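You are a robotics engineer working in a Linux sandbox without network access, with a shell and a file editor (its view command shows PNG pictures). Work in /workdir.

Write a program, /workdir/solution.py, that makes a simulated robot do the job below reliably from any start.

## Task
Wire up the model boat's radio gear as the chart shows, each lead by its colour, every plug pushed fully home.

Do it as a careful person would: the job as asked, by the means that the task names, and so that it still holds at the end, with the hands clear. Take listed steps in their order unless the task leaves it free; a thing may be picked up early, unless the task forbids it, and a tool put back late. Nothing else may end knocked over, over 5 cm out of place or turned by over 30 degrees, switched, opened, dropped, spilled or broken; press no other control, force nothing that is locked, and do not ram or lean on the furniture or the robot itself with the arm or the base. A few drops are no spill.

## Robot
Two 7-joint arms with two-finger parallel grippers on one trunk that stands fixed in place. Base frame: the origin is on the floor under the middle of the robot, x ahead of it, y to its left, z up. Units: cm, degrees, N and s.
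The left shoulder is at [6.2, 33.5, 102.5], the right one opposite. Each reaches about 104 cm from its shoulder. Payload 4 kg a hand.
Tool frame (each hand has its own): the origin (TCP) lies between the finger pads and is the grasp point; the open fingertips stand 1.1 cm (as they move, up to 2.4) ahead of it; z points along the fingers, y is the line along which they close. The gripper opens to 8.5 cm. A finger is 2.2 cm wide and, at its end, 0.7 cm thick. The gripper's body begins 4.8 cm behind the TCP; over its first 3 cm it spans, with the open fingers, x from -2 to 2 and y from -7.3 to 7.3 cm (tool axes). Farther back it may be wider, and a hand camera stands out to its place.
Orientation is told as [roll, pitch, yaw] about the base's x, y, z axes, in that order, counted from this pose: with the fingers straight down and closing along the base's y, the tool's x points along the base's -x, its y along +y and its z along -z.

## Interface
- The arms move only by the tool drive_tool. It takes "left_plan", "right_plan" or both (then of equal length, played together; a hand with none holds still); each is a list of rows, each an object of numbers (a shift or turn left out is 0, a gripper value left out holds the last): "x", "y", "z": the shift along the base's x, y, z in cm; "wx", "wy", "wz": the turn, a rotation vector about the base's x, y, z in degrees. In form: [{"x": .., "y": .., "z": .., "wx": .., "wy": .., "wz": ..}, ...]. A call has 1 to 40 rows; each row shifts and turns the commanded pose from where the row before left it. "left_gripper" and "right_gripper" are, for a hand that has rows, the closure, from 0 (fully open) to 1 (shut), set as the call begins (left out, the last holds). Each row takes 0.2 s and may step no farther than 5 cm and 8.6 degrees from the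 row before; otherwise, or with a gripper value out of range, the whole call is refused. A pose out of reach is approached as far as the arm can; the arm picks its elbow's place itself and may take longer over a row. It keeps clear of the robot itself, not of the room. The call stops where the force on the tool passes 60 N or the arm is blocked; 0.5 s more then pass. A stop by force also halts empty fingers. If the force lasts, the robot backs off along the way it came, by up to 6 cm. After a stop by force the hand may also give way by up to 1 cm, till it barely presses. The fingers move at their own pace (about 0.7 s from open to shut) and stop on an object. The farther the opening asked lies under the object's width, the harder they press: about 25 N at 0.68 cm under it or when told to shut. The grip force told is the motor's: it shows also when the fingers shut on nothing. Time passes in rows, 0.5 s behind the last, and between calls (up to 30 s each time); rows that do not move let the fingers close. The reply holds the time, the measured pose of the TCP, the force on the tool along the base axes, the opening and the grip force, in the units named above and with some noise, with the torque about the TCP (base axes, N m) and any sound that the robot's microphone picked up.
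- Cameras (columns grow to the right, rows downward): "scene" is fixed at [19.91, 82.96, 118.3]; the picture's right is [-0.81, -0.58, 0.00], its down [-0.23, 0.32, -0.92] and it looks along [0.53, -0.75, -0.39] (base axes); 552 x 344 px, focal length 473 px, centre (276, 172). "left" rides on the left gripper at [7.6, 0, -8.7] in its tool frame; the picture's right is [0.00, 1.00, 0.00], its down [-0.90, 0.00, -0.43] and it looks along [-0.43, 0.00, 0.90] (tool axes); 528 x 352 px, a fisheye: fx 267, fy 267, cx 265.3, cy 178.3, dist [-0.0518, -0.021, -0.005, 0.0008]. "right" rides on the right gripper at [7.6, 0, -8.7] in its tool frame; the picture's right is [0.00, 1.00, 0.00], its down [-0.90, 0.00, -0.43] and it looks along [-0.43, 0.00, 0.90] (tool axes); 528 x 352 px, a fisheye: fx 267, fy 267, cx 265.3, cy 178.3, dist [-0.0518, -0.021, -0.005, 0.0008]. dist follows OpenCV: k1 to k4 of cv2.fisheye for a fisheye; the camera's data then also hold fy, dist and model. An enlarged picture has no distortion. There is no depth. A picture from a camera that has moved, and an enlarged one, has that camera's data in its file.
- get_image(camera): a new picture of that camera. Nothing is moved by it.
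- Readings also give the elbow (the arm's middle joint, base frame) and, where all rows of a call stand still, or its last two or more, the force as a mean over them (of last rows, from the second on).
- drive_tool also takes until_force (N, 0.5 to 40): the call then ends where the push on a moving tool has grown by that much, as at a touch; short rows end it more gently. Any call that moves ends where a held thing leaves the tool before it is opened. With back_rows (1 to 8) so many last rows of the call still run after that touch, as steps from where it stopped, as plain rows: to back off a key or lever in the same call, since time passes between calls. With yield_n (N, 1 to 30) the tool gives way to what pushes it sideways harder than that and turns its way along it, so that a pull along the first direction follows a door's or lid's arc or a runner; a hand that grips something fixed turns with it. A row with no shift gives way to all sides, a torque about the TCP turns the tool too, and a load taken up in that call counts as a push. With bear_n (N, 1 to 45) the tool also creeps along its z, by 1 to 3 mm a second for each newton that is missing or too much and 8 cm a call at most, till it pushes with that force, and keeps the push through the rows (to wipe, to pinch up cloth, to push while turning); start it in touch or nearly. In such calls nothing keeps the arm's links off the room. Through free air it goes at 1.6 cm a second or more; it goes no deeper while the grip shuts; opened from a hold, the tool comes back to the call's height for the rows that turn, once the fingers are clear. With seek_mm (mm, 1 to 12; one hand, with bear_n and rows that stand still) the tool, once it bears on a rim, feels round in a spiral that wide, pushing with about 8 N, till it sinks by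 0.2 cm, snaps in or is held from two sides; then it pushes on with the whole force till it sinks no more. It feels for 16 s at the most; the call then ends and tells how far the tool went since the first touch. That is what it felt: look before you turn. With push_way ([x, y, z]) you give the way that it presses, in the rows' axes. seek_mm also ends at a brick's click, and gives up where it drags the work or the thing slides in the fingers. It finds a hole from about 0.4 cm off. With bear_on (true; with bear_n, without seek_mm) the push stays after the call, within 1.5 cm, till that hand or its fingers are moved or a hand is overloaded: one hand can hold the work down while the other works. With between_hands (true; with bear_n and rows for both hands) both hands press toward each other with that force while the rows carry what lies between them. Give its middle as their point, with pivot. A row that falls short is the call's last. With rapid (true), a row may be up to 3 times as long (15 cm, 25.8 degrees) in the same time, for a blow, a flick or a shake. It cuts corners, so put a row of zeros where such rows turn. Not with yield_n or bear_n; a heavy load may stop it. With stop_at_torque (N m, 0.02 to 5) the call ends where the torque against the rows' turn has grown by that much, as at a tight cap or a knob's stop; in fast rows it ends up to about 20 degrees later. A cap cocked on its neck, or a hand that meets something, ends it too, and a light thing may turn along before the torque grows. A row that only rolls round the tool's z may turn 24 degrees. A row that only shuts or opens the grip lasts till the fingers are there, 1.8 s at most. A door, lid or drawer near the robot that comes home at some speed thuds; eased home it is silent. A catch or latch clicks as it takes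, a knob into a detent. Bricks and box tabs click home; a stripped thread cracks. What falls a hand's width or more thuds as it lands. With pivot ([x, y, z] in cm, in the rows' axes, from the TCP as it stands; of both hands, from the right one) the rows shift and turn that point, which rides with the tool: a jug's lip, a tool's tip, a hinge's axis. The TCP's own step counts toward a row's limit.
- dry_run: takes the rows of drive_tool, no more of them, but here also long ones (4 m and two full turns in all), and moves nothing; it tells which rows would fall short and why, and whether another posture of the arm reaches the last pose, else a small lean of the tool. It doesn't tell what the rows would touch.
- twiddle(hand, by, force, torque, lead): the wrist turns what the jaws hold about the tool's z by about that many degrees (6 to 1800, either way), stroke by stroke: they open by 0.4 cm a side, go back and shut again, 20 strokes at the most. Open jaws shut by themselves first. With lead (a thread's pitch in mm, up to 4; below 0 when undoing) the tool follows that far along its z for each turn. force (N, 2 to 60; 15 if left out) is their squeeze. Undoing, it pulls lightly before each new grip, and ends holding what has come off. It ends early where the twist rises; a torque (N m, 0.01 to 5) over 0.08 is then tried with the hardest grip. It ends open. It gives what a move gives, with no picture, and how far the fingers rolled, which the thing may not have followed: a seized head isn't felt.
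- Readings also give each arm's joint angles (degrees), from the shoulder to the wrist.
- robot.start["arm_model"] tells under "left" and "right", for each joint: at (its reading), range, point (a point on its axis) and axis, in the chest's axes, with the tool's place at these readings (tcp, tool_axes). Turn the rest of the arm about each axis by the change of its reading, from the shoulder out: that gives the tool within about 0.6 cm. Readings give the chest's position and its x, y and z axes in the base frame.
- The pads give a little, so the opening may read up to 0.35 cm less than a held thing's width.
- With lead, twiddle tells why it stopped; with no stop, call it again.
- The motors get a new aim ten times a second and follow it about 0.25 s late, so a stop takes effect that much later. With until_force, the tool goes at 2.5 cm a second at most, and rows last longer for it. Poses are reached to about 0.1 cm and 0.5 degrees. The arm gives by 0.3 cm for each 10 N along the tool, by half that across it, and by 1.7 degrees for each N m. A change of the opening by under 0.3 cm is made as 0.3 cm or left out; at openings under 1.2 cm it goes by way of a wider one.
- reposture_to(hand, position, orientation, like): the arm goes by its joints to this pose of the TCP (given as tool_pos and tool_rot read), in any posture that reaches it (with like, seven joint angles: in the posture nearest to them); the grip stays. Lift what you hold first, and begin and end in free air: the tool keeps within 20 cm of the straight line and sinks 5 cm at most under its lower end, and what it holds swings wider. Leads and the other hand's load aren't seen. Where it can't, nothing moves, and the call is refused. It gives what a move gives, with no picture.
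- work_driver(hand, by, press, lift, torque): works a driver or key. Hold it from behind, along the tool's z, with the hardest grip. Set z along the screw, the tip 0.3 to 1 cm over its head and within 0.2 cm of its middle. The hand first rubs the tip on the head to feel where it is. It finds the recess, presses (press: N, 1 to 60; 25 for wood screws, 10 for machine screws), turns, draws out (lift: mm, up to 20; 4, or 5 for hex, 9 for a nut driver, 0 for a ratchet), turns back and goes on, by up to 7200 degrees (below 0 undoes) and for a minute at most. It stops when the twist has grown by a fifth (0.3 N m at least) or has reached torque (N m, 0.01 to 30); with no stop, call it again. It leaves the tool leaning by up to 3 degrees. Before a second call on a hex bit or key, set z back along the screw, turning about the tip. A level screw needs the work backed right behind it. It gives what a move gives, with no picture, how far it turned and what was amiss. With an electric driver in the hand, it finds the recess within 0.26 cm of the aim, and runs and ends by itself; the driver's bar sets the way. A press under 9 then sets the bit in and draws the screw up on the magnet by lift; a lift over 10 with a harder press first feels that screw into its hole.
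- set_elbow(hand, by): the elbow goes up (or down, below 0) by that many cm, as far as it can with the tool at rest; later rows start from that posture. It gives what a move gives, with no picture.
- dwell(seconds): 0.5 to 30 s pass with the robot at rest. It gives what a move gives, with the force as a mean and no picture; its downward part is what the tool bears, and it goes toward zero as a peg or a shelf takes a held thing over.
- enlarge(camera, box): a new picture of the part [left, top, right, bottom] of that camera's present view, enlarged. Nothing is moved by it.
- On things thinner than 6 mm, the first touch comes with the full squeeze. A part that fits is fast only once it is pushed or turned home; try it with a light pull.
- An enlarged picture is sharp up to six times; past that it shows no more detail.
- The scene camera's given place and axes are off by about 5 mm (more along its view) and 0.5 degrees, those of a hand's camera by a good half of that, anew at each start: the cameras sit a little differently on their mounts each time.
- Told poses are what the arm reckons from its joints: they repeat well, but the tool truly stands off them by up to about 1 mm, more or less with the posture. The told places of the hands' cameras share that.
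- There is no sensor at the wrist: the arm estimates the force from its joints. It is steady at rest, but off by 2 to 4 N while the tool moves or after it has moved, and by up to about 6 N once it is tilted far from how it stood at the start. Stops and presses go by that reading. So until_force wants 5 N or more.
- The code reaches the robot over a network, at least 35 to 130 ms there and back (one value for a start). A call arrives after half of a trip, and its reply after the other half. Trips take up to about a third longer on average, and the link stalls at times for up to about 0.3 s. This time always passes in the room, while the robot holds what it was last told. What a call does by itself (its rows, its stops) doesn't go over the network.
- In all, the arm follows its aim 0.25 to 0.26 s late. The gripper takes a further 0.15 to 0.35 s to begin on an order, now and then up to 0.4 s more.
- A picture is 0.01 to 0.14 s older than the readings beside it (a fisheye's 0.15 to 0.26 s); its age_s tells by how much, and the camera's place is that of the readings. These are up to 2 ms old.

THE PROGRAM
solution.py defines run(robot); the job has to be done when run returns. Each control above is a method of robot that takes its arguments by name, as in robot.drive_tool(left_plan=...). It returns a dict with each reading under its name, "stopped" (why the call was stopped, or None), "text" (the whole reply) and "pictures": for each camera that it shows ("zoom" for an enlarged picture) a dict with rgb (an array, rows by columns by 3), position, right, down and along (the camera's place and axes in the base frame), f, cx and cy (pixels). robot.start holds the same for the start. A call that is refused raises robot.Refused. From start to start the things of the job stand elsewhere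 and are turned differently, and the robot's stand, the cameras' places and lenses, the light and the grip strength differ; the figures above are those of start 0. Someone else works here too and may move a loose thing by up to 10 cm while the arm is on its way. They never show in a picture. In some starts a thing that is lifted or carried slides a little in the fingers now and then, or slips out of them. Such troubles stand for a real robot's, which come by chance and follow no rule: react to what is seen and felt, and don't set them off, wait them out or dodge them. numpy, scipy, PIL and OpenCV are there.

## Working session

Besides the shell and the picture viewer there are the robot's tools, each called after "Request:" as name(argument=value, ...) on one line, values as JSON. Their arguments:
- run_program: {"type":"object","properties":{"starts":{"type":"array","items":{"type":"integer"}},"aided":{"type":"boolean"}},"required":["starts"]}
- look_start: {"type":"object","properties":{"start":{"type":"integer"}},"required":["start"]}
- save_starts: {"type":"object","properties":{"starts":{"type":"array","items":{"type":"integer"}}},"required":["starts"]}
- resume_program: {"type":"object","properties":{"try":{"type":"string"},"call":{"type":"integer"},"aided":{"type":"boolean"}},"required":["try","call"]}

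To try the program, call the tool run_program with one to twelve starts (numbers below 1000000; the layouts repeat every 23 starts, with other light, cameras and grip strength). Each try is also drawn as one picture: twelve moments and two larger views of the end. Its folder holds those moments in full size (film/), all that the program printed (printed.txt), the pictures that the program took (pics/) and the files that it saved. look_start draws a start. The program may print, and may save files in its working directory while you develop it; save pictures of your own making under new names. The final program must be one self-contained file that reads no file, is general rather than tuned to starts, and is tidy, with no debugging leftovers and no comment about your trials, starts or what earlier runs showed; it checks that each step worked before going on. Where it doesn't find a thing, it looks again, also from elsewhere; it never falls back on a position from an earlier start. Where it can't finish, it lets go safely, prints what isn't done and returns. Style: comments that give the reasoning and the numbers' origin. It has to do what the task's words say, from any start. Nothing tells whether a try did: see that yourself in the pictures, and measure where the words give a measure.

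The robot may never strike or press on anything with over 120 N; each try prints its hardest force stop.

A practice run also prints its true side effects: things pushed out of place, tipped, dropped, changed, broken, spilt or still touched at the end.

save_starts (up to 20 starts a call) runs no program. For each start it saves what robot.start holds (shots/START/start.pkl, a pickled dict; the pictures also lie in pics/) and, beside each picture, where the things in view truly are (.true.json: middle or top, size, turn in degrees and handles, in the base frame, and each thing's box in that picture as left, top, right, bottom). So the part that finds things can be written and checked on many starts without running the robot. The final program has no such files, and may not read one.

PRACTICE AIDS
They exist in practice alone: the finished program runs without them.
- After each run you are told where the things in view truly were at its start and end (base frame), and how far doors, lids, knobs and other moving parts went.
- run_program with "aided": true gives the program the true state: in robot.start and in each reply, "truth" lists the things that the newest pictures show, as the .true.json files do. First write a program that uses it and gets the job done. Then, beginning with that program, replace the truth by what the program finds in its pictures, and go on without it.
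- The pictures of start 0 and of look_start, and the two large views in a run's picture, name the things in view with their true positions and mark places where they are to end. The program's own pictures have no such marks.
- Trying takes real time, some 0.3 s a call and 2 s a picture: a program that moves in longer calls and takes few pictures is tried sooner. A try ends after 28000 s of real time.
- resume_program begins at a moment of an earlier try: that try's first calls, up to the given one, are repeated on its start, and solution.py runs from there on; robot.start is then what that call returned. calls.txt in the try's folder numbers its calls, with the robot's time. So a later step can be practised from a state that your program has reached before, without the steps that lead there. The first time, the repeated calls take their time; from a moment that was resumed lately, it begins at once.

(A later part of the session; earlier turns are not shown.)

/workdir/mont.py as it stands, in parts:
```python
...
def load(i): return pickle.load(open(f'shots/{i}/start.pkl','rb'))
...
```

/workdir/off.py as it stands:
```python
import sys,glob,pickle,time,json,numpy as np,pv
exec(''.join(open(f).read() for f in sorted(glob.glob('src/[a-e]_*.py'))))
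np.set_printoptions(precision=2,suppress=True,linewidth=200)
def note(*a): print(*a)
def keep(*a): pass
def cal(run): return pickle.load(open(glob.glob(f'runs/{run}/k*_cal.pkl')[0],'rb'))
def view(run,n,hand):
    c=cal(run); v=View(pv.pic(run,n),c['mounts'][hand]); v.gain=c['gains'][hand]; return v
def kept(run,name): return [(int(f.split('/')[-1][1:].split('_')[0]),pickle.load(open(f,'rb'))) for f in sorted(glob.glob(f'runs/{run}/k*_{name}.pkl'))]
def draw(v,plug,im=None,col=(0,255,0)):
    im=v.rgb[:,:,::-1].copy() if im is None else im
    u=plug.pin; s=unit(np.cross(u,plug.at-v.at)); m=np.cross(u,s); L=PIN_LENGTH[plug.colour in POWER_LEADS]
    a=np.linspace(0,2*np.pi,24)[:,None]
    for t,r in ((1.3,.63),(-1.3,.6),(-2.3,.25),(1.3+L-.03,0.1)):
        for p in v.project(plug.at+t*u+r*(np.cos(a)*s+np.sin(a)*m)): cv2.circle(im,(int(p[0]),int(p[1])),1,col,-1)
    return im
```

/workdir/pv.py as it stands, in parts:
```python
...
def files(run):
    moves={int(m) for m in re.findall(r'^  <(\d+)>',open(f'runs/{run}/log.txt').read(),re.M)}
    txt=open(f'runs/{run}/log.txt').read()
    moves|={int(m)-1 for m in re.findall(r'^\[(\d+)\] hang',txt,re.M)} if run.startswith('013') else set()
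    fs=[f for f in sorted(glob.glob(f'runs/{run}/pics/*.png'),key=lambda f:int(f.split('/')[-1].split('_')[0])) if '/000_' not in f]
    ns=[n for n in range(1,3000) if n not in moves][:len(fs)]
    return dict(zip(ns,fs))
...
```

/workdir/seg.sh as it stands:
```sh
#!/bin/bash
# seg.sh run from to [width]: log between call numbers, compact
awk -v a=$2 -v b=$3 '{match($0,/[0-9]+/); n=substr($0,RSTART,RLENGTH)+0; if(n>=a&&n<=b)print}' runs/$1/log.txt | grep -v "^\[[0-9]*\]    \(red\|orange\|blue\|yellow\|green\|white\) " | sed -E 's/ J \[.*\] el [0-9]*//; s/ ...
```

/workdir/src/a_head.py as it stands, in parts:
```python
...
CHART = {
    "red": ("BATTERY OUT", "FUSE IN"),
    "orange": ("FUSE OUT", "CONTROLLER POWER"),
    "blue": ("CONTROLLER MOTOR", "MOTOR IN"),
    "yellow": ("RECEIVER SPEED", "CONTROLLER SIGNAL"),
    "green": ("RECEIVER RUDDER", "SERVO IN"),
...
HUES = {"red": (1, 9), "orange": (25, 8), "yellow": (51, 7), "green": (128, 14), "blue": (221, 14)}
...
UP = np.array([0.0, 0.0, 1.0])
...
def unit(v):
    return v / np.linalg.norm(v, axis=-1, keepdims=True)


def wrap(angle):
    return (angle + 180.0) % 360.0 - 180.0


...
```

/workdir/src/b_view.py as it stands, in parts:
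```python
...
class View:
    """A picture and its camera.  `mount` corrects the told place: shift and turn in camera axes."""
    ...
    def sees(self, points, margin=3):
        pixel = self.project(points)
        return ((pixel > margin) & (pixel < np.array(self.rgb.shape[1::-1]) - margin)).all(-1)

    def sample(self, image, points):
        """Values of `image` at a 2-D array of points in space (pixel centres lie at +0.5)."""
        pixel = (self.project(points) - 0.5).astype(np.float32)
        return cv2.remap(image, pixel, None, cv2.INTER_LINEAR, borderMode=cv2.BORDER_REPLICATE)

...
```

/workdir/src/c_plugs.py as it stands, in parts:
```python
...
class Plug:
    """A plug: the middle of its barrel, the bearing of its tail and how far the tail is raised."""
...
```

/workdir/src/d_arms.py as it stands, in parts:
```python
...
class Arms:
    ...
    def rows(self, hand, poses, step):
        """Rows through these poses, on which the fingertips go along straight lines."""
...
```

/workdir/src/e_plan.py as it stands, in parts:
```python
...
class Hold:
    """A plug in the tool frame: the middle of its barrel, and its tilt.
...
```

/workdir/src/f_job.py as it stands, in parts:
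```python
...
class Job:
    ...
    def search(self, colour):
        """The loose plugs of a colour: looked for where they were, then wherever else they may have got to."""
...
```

View /workdir/v/a.png

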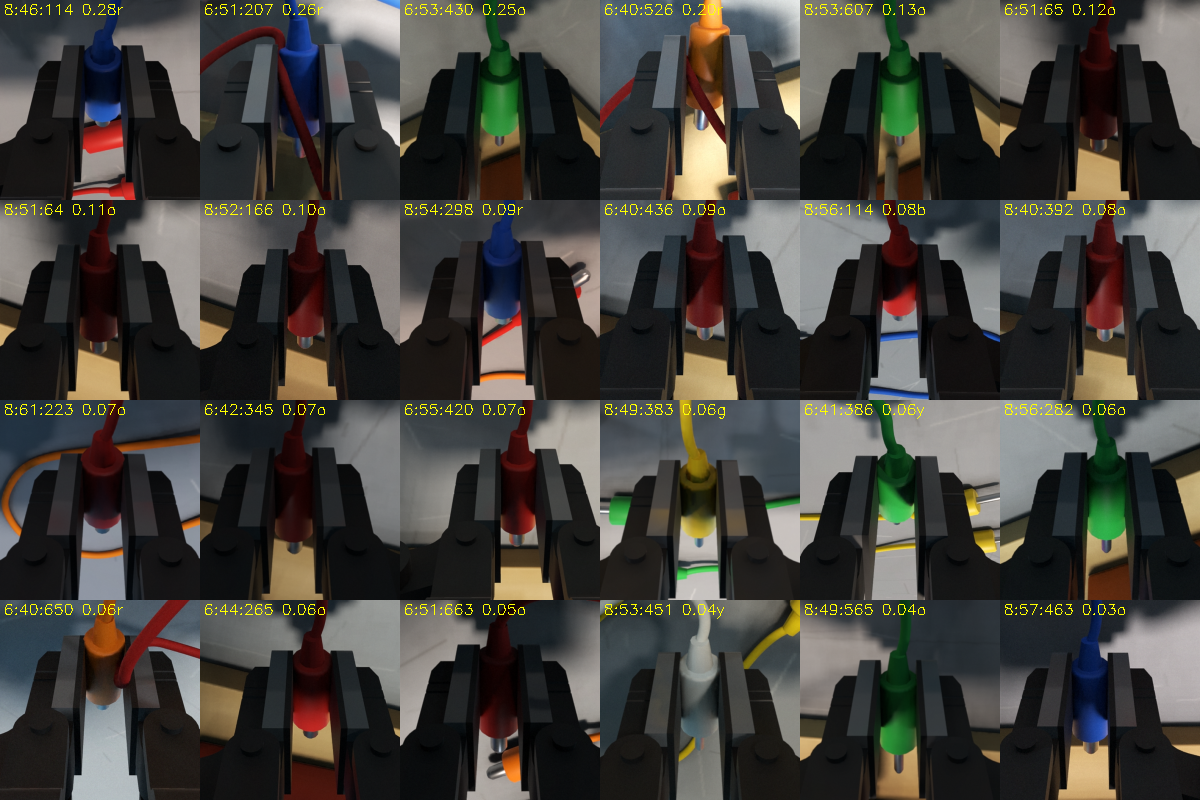

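```bash
cd /workdir && python3 - <<'EOF'
s=open('v/caught.py').read()
s=s.replace("""g=np.stack(np.meshgrid(np.arange(-3.0,1.2,0.05),np.arange(-0.55,0.56,0.05),[1.5]),-1)[:,:,0]""","""h=Hold(k['at'],k['tilt']); g=h.at+np.linspace(-1.3,1.1,25)[:,None,None]*h.pin+np.linspace(-0.5,0.5,11)[:,None]*[0,1,0]""")
s=s.replace("out[:24]","out[:12]")
open('v/caught.py','w').write(s)
EOF
time python3 v/caught.py 022 026 028
```

```text
540 [np.int64(7), np.int64(4), np.int64(4), np.int64(4), np.int64(0)]
0.20 red 026_start51 207 blue
0.20 orange 022_start38 1221 red
0.17 red 026_start40 526 orange
0.12 red 026_start40 650 orange
0.03 blue 022_start34 110 white
0.01 orange 022_start29 202 red
0.01 orange 028_start51 64 red
0.01 orange 026_start55 420 red
0.01 orange 026_start51 65 red
0.01 orange 026_start42 345 red
0.01 blue 026_start44 637 white
0.00 yellow 022_start37 993 orange
real	0m39.411s
user	0m28.530s
sys	0m10.060s
```

View /workdir/v/a.png

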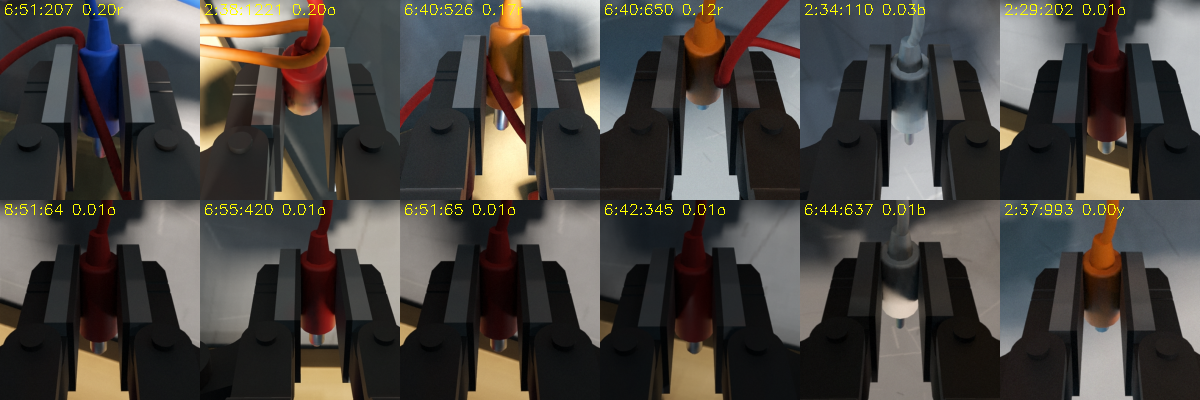

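```bash
cd /workdir && ./seg.sh 028_start50 626 646 150 | head -24; echo; ./seg.sh 028_start57 700 716 150;  ./seg.sh 028_start57 753 762 150 | grep heard; ./seg.sh 028_start50 889 900 150 | grep heard
```

```text
 <626> r n=11 [59.93,12.74,82.24] [0.1,75.0,-156.1] F [-0.6,2.2,2.6] g 1.27 38.7 
 <627> r n=10 [59.9,12.8,81.43] [0.0,75.3,-156.2] F [-1.4,2.6,2.2] g 1.27 39.0 STOP 
 <628> r n=1 [59.9,12.8,81.43] [0.0,75.3,-156.2] F [-1.2,3.0,2.1] g 1.27 38.6 
[629] hold 0.66 [-0.39 -0.09 2.21] 13.4 => [-0.4 -0.07 2.22] 13.0 
[629] hole [-0.11 0.18 0. ] low 0.02 [-0.42 -0.07 2.24] F [-1.2 3. 2.1]
 <630> r n=2 [59.92,12.78,82.0] [0.1,75.3,-156.2] F [-1.1,2.1,1.7] g 1.27 38.2 
 <631> r n=4 [58.96,12.58,81.91] [0.1,75.3,-156.2] F [-0.9,3.3,0.9] g 1.27 39.4 
 <632> r n=10 [59.01,12.57,80.72] [-1.2,75.5,-157.4] F [-0.1,2.9,-1.3] g 1.27 38.2 STOP 
 <633> r n=1 [58.99,12.58,81.19] [-1.4,75.8,-157.6] F [-2.6,0.3,3.9] g 1.27 38.9 
[633] first [0.02 -0. -0.32] 
 <634> r n=6 [58.91,12.52,80.18] [-2.3,77.2,-158.7] F [-1.6,-0.4,17.7] g 1.27 38.7 
[634] push set() [0.03 -0.03 -1.28] 90.2 
 <635> r n=6 [58.84,12.49,80.08] [-1.9,78.4,-158.3] F [-0.9,0.9,21.4] g 1.27 39.0 ['heard: snap']
[635] push {'snap'} [0.03 -0.03 -1.34] 91.4 
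 <636> r n=2 [58.88,12.5,80.1] [-1.5,77.7,-157.8] F [2.2,3.4,11.9] g 1.27 38.2 
 <637> r n=1 [58.86,12.5,80.1] [-1.5,77.7,-157.8] F [0.6,3.3,2.3] g 2.56 0.0 
 <638> r n=6 [55.25,10.93,80.21] [-2.0,76.7,-158.2] F [-0.6,2.4,2.1] g 2.56 0.1 
 <639> r n=15 [58.28,13.56,95.85] [-0.1,12.0,-137.6] F [-1.5,0.6,0.1] g 2.56 0.1 
 <640> r n=20 [51.48,-40.59,102.98] [-0.1,10.5,-172.6] F [-1.2,1.8,-0.8] g 2.56 0.1 
 <641> r n=6 [50.1,-51.97,103.96] [0.1,10.0,-180.0] F [0.0,2.4,-1.3] g 2.56 0.0 
 <642> l n=8 [59.2,39.49,95.03] [0.1,20.1,-176.5] F [-1.1,-0.2,0.8] g 8.51 0.0 
 <644> l n=7 [70.57,49.34,95.12] [0.1,20.1,-176.5] F [0.4,-1.6,0.3] g 8.51 0.0 
 <646> l n=9 [71.66,31.22,95.05] [-0.2,20.0,-176.6] F [0.2,-2.2,0.5] g 8.51 0.2 

 <700> l n=11 [59.82,7.5,81.85] [0.9,73.8,165.1] F [1.3,-2.4,0.7] g 1.29 29.7 
 <701> l n=10 [59.85,7.48,81.01] [-0.5,74.4,163.7] F [2.4,-2.3,2.3] g 1.29 29.9 STOP 
 <702> l n=1 [59.86,7.48,81.03] [-0.1,73.8,164.1] F [1.9,-2.8,1.7] g 1.29 29.7 
[703] hold 0.57 [-0.5 -0.01 2.2 ] 14.8 => [-0.48 -0.01 2.18] 14.4 
[703] hole [-0.02 0.01 0. ] low -0.02 [-0.46 -0.01 2.15] F [1.9 -2.8 1.7]
 <704> l n=2 [59.79,7.5,81.53] [-0.1,73.7,164.1] F [-0.2,-2.4,-1.6] g 1.29 30.3 
 <705> l n=4 [58.97,7.72,81.58] [-0.5,74.4,163.7] F [1.7,-1.4,-0.5] g 1.29 30.1 
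 <706> l n=8 [59.01,7.72,80.94] [-0.1,73.8,163.6] F [1.4,-2.3,3.5] g 1.29 29.3 STOP 
 <707> l n=1 [59.01,7.72,80.94] [-0.1,73.8,163.6] F [2.0,-2.4,3.2] g 1.29 29.7 
[707] first [0.03 -0.01 -0.19] 
 <708> l n=3 [58.95,7.73,80.41] [-1.0,76.2,162.9] F [-1.7,-2.7,1.0] g 1.29 29.4 STOP it sank and bears again,or is held from two sides; the comm ['the
[708] seek [0.1 -0.04 -0.64] 90.6 set() 
 <709> l n=6 [58.97,7.7,80.1] [-0.3,75.9,163.7] F [-3.1,-0.8,20.3] g 1.29 30.2 
[709] push set() [0.11 -0.06 -0.96] 90.3 
 <710> l n=6 [58.93,7.72,80.07] [-0.7,77.1,163.3] F [0.6,-1.4,21.1] g 1.29 29.8 
[710] push set() [0.13 -0.06 -0.95] 91.5 
 <711> l n=6 [59.16,7.67,80.19] [-0.7,72.1,163.4] F [-4.2,1.2,22.8] g 1.29 29.6 ['heard: snap']
[711] push {'snap'} [0.09 -0.02 -0.99] 86.5 
 <712> l n=2 [59.21,7.66,80.22] [-0.8,71.1,163.2] F [-1.2,-0.6,9.4] g 1.29 29.2 
 <713> l n=1 [59.2,7.65,80.23] [-0.8,71.1,163.2] F [-1.0,-1.1,1.0] g 2.48 0.0 
 <714> l n=6 [55.57,8.66,80.53] [-0.5,70.4,163.5] F [1.2,-1.4,0.4] g 2.48 0.1 
 <715> l n=14 [59.21,6.92,95.89] [0.3,11.8,153.3] F [0.2,-2.8,0.4] g 2.48 0.0 
 <716> l n=20 [48.04,20.59,97.96] [-0.3,-23.4,22.8] F [2.0,-4.6,1.4] g 8.51 0.1 
 <761> l n=6 [58.96,7.86,82.63] [0.1,75.1,164.4] F [0.3,-4.0,-3.4] g 1.29 29.8 ['heard: pop']
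 <897> l n=6 [58.88,13.93,82.53] [-0.1,75.2,167.6] F [-0.3,-1.6,-1.2] g 1.27 37.9 ['heard: pop']
```

```bash
cd /workdir && cat > v/depth.py <<'EOF'
import sys,re,glob,numpy as np
R={}
for pre in sys.argv[1:]:
  for f in sorted(glob.glob(f'runs/{pre}_*/log.txt')):
    L=[l for l in open(f) if not l.startswith('  <')]; n=0; col=None; sock=None; rows={}
    for l in L:
        m=re.search(r'CONNECT (\w+) ([A-Z ]+) (left|right)',l)
        if m: sock=m.group(2)
        m=re.search(r'(REPLUG|LAYOUT) ([A-Z ]+[A-Z])',l)
        if m: sock=m.group(2)
        if ' first ' in l: n=0
        m=re.search(r'push (\S+( \S+)?) \[(.*?)\] ([\d.]+)',l)
        if m:
            n+=1
            if 'snap' in m.group(1): rows[sock]=(n,float(m.group(3).split()[2]),float(m.group(4)))
        if 'seats' in l:
            S={a:(float(b),float(c)) for a,b,c in re.findall(r"'([A-Z ]+)': \(([-\d.]+), ([-\d.]+)\)",l)}
            u=np.median([v[0] for v in S.values()])
            for s,v in S.items():
                if s in rows:
                    r=rows.pop(s); power=s in ("BATTERY OUT","FUSE IN","FUSE OUT","CONTROLLER POWER","CONTROLLER MOTOR","MOTOR IN")
                    R.setdefault((power,r[0]),[]).append((r[1],v[0]-u,r[2],f.split('/')[1],s))
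for k in sorted(R):
    a=np.array([r[:3] for r in R[k]]); print(k,len(a),'depth %.2f±%.2f lift %.2f±%.2f max %.2f pitch %.1f±%.1f'%(a[:,0].mean(),a[:,0].std(),a[:,1].mean(),a[:,1].std(),a[:,1].max(),a[:,2].mean(),a[:,2].std()))
    if k[1]>1:
        for r in R[k]: print('     %.2f %.2f %.1f %s %s'%r)
EOF
python3 v/depth.py 028
```

```text
(False, 1) 71 depth -1.50±0.03 lift 0.00±0.03 max 0.14 pitch 90.0±0.3
(False, 2) 1 depth -1.34±0.00 lift 0.27±0.00 max 0.27 pitch 91.4±0.0
     -1.34 0.27 91.4 028_start50 CONTROLLER SIGNAL
(False, 3) 2 depth -1.44±0.06 lift 0.15±0.15 max 0.30 pitch 86.9±0.4
     -1.37 0.30 86.5 028_start47 CONTROLLER SIGNAL
     -1.50 0.00 87.3 028_start56 CONTROLLER SIGNAL
(True, 1) 68 depth -1.05±0.02 lift -0.01±0.03 max 0.06 pitch 90.0±0.4
(True, 2) 3 depth -1.02±0.01 lift -0.02±0.01 max 0.00 pitch 91.6±0.1
     -1.01 0.00 91.4 028_start46 MOTOR IN
     -1.04 -0.03 91.7 028_start61 FUSE OUT
     -1.01 -0.03 91.6 028_start61 CONTROLLER POWER
(True, 3) 2 depth -1.02±0.03 lift 0.07±0.10 max 0.18 pitch 86.5±0.0
     -1.04 -0.03 86.4 028_start56 FUSE OUT
     -0.99 0.18 86.5 028_start57 CONTROLLER POWER
```

```bash
cd /workdir && grep -v "^  <" runs/028_start47/log.txt | awk '{match($0,/[0-9]+/); n=substr($0,RSTART,RLENGTH)+0; if((n>=570&&n<=652)||(n>=700&&n<=732)||(n>=790&&n<=831))print}' | cut -c1-170; python3 pv.py 4 300 028_start47 578 580 582 650 700 702 710 712
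```

```text
[571]   hold 0.61 [-0.41  0.08  2.2 ] 14.2 => [-0.38  0.05  2.2 ] 14.0 
[571]   hole [ 0.06 -0.15  0.  ] low -0.04 [-0.34  0.05  2.16] F [ 0.5 -2.5  1.5]
[575]   first [ 0.06  0.   -0.58] 
[576]   push {'snap'} [ 0.02 -0.05 -1.5 ] 90.1 
[644]   shown {'RECEIVER SPEED': 2, 'CONTROLLER SIGNAL': 2}
[644] INSPECT {'RECEIVER SPEED', 'CONTROLLER SIGNAL'}
[644] SETBACK no yellow plug is to be seen
[652]    yellow 0.59[ 80.  -18.5   0.6 335.3  -2.5]
[652]   option left [ 79.99 -18.54  74.66 335.26   0.  ] None inf clutter 0.0
[652]   option right [ 79.99 -18.54  74.66 335.26   0.  ] (-8, array([-0.42,  0.  ,  1.88])) 6.0 clutter 0.0
[652] CONNECT yellow RECEIVER SPEED right [ 79.99 -18.54  74.66 335.26   0.  ] -8 []
[705]    yellow 0.71[ 76.7 -10.4   1.1 153.6  17.2]
[725]   shown {'CONTROLLER SIGNAL': 2}
[725] INSPECT {'CONTROLLER SIGNAL'}
[732]    yellow 0.58[ 76.8 -10.4   1.  153.8  17.2]
[732] LAYOUT RECEIVER SPEED [ 77.32 -17.18  74.66 147.37   0.  ]
[792]    yellow 0.36[ 77.3 -14.2   0.7 153.    2. ]
[798]    yellow 0.45[ 77.2 -14.2   0.8 151.9  -1.7]
[804]    yellow 0.38[ 77.3 -14.3   0.7 152.7   1.7]
[824]   shown {'CONTROLLER SIGNAL': 2}
[824] INSPECT {'CONTROLLER SIGNAL'}
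[831]    yellow 0.36[ 77.3 -14.3   0.6 152.4  -4.5]
[831] LAYOUT RECEIVER SPEED [ 77.32 -17.18  74.66 147.37   0.  ]
```

View /workdir/v/a.png

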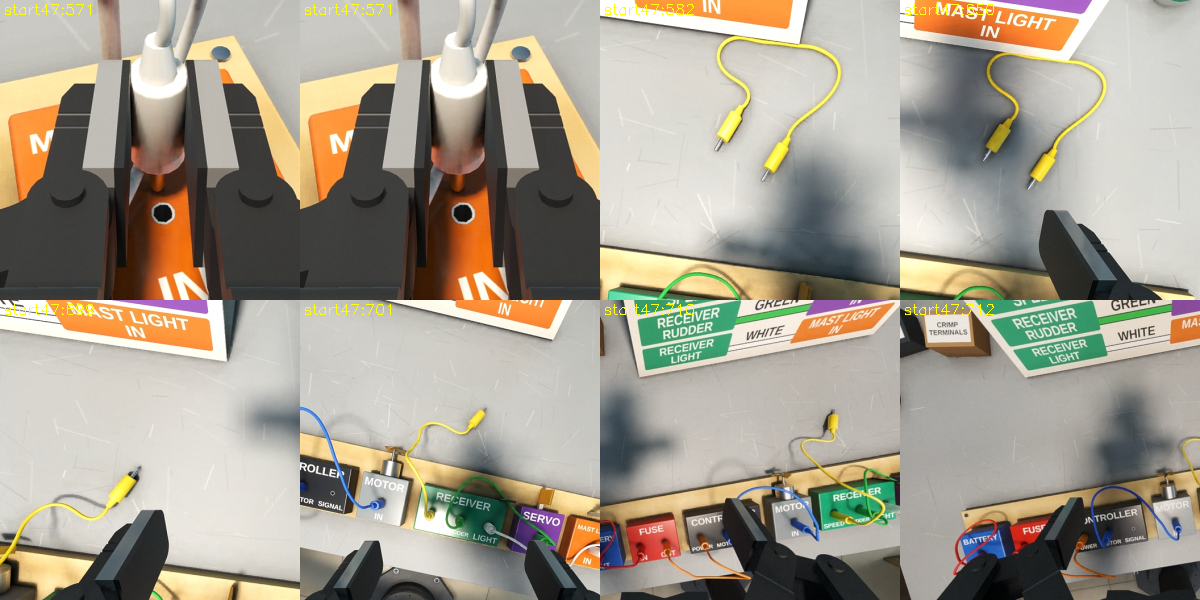

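```bash
cd /workdir && cat > v/hue.py <<'EOF'
import sys; sys.path.insert(0,'.')
exec(open('off.py').read())
run='028_start47'
print(cal(run)['gains'])
for n in (582,584,650,699,701):
    F=pv.files(run); n=max(k for k in F if k<=n)
    v=view(run,n,'right')
    for g in (np.ones(3,np.float32),v.gain):
        rgb=cv2.GaussianBlur(v.rgb.astype(np.float32),(0,0),0.7)*g
        h,s,val=cv2.split(cv2.cvtColor(rgb,cv2.COLOR_RGB2HSV))
        m=(h>46)&(h<80)&(s>0.55)&(val>100)
        print(n,m.sum(),np.percentile(h[m],[5,25,50,75,95]),np.median(v.rgb[m],axis=0))
EOF
python3 v/hue.py; python3 - <<'EOF'
import pickle,glob,numpy as np
np.set_printoptions(precision=2)
for f in sorted(glob.glob('/workdir/runs/02[268]_*/k*_cal.pkl')):
    c=pickle.load(open(f,'rb')); print(f.split('/')[-2],*[f"{h[0]} {c['gains'][h]}" for h in c['gains']])
EOF
```

```text
{'left': array([0.97, 1.  , 1.03], dtype=float32), 'right': array([0.99, 0.99, 1.02], dtype=float32)}
582 4579 [50.56 54.54 58.21 59.61 59.98] [255. 251.  86.]
582 4254 [51.   54.82 58.71 60.19 60.59] [255. 251.  84.]
584 4883 [47.52 49.49 50.7  52.66 58.83] [210. 181.  45.]
584 4767 [47.66 49.76 50.99 52.74 59.28] [209. 181.  44.]
650 4813 [47.73 49.68 51.21 54.09 59.45] [220. 191.  48.]
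650 4660 [47.9  49.92 51.39 54.29 59.86] [217.5 188.   47. ]
699 2428 [49.23 51.53 54.21 57.45 59.87] [254. 235.  68.]
699 2324 [49.4  51.81 54.4  57.73 60.4 ] [254. 234.  67.]
701 1342 [49.17 51.01 52.29 54.47 58.15] [242. 218.  66.]
701 1259 [49.51 51.37 52.63 54.73 58.27] [242. 218.  65.]
022_start23 l [0.98 1.01 1.01] r [0.97 1.01 1.02]
022_start24 l [0.95 0.99 1.06] r [1.   0.99 1.01]
022_start26 l [0.99 0.99 1.02] r [0.94 1.   1.07]
022_start27 l [1.01 1.01 0.98] r [1.03 1.   0.97]
022_start29 l [1.03 1.   0.98] r [0.97 1.01 1.02]
022_start31 l [0.98 1.   1.02] r [0.99 1.   1.01]
022_start33 l [0.98 1.01 1.01] r [0.96 1.01 1.03]
022_start34 l [0.99 1.01 1.  ] r [1.01 1.   0.98]
022_start35 l [0.99 1.   1.01] r [0.94 1.01 1.06]
022_start36 l [0.98 1.   1.02] r [0.93 1.01 1.06]
022_start37 l [0.96 1.   1.04] r [0.94 1.   1.07]
022_start38 l [0.98 0.99 1.03] r [0.95 0.99 1.06]
026_start39 l [0.95 1.01 1.04] r [0.96 1.01 1.03]
026_start40 l [1.02 0.99 0.98] r [1.04 1.   0.96]
026_start41 l [1.02 1.   0.99] r [0.98 1.   1.02]
026_start42 l [1.03 1.   0.97] r [1.05 1.   0.96]
026_start43 l [0.99 1.   1.02] r [0.94 1.01 1.06]
026_start44 l [1.02 0.99 1.  ] r [0.95 1.   1.06]
026_start45 l [1.01 1.01 0.98] r [1.02 1.01 0.98]
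026_start48 l [0.91 1.   1.1 ] r [0.99 0.98 1.03]
026_start51 l [0.98 1.   1.03] r [0.98 1.   1.02]
026_start53 l [0.97 1.   1.04] r [0.98 0.98 1.04]
026_start55 l [0.97 0.99 1.04] r [0.96 1.   1.04]
026_start60 l [0.98 1.   1.02] r [1.   0.99 1.01]
028_start40 l [1.03 0.99 0.98] r [1.04 1.   0.96]
028_start46 l [0.96 1.01 1.04] r [0.98 1.   1.02]
028_start47 l [0.97 1.   1.03] r [0.99 0.99 1.02]
028_start49 l [0.97 1.01 1.02] r [0.96 1.   1.03]
028_start50 l [0.97 1.01 1.02] r [0.94 1.02 1.05]
028_start51 l [0.98 1.   1.03] r [0.98 1.   1.02]
028_start52 l [0.97 1.01 1.02] r [0.98 1.01 1.01]
028_start53 l [0.97 1.   1.04] r [0.98 0.98 1.04]
028_start54 l [0.91 1.02 1.08] r [0.99 1.   1.01]
028_start56 l [1.02 0.99 0.98] r [1.04 0.99 0.97]
028_start57 l [0.99 1.01 1.  ] r [0.99 1.01 1.  ]
028_start61 l [1.05 1.01 0.94] r [1.01 1.01 0.98]
```

```bash
cd /workdir && cat > v/hue2.py <<'EOF'
import sys,re; sys.path.insert(0,'.')
exec(open('off.py').read())
D={c:[] for c in CHART}
for f in sorted(glob.glob('runs/02[268]_*/log.txt')):
    run=f.split('/')[1]; F=pv.files(run); c=cal(run); K=dict(kept(run,'look')); ns=sorted(F); done=0; cache={}
    for l in open(f):
        m=re.match(r'\[(\d+)\]    (red|orange|blue|yellow|green|white) (.*)',l)
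        if not m: continue
        n=int(m.group(1))
        if n>330 or n not in K: continue
        for sc,p in re.findall(r'([\d.]+)\[(.*?)\]',m.group(3)):
            if float(sc)<0.55: continue
            p=np.array(p.split(),float); p[2]+=c['board'][2]
            for k in [x for x in ns if x<=n][-3:]:
                if k not in cache:
                    d=json.load(open(F[k][:-4]+'.json')); d['rgb']=cv2.imread(F[k])[:,:,::-1].copy()
                    v=View(d,c['mounts'][K[n]['hand']]); v.gain=c['gains'][K[n]['hand']]; v.at=v.at-K[n]['error']*UP; cache[k]=v
                v=cache[k]; pl=Plug(m.group(2),p)
                if not v.sees(pl.at,12): continue
                side=unit(np.cross(pl.pin,pl.at-v.at))
                P=pl.at+np.linspace(-1,1,7)[:,None,None]*pl.pin+np.linspace(-.35,.35,5)[:,None]*side
                raw=v.sample(v.rgb,P).astype(np.float32); h,s,val=cv2.split(cv2.cvtColor(raw*v.gain,cv2.COLOR_RGB2HSV))
                D[m.group(2)].append((np.median(wrap(h-HUES.get(m.group(2),(0,))[0]))+HUES.get(m.group(2),(0,))[0],np.median(s),np.median(raw.max(2))))
pickle.dump(D,open('v/hues.pkl','wb'))
for c,a in D.items():
    a=np.array(a); print(c,len(a))
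    for lo,hi in ((0,50),(50,120),(120,220),(220,250),(250,256)):
        b=a[(a[:,2]>=lo)&(a[:,2]<hi)]
        if len(b)>3: print('   v',lo,hi,len(b),'hue',np.percentile(b[:,0],[0.5,5,50,95,99.5]).round(0),'sat',np.percentile(b[:,1],[0.5,5,50]).round(2))
EOF
time python3 v/hue2.py
```

```text
red 1106
   v 50 120 136 hue [-0.  0.  1.  2.  3.] sat [0.71 0.73 0.76]
   v 120 220 826 hue [1. 1. 2. 3. 3.] sat [0.72 0.74 0.78]
   v 220 250 135 hue [2. 2. 3. 3. 3.] sat [0.68 0.71 0.76]
   v 250 256 8 hue [3. 3. 3. 3. 3.] sat [0.67 0.67 0.68]
orange 493
   v 50 120 21 hue [ 22.  22.  23.  26. 183.] sat [0.31 0.81 0.85]
   v 120 220 246 hue [22. 23. 25. 28. 29.] sat [0.74 0.81 0.85]
   v 220 250 198 hue [25. 26. 28. 31. 32.] sat [0.65 0.69 0.81]
   v 250 256 28 hue [27. 28. 29. 34. 34.] sat [0.65 0.68 0.8 ]
blue 1030
   v 50 120 61 hue [195. 222. 224. 224. 225.] sat [0.37 0.76 0.8 ]
   v 120 220 873 hue [217. 219. 221. 223. 224.] sat [0.63 0.69 0.75]
   v 220 250 94 hue [216. 217. 219. 221. 221.] sat [0.64 0.66 0.71]
yellow 1037
   v 50 120 61 hue [ 47.  47.  51.  54. 159.] sat [0.24 0.81 0.83]
   v 120 220 451 hue [47. 48. 50. 52. 53.] sat [0.67 0.77 0.83]
   v 220 250 372 hue [49. 50. 51. 53. 53.] sat [0.62 0.67 0.8 ]
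   v 250 256 150 hue [50. 51. 53. 59. 63.] sat [0.59 0.62 0.71]
green 653
   v 0 50 4 hue [133. 133. 135. 139. 140.] sat [0.77 0.78 0.8 ]
   v 50 120 146 hue [128. 128. 132. 138. 140.] sat [0.66 0.67 0.73]
   v 120 220 480 hue [127. 127. 129. 131. 132.] sat [0.6  0.63 0.68]
   v 220 250 23 hue [128. 128. 129. 131. 131.] sat [0.59 0.6  0.64]
white 1848
   v 0 50 25 hue [-158. -150.  -52.   73.   86.] sat [0.02 0.02 0.1 ]
   v 50 120 191 hue [-173. -164.  -77.  143.  169.] sat [0.01 0.02 0.09]
   v 120 220 851 hue [-166. -161.   36.  149.  158.] sat [0.01 0.02 0.05]
   v 220 250 507 hue [-165. -109.   40.   77.  161.] sat [0.01 0.01 0.03]
   v 250 256 274 hue [-167. -160.   32.  135.  158.] sat [0.01 0.02 0.03]
real	0m27.601s
user	0m21.780s
sys	0m1.729s
```

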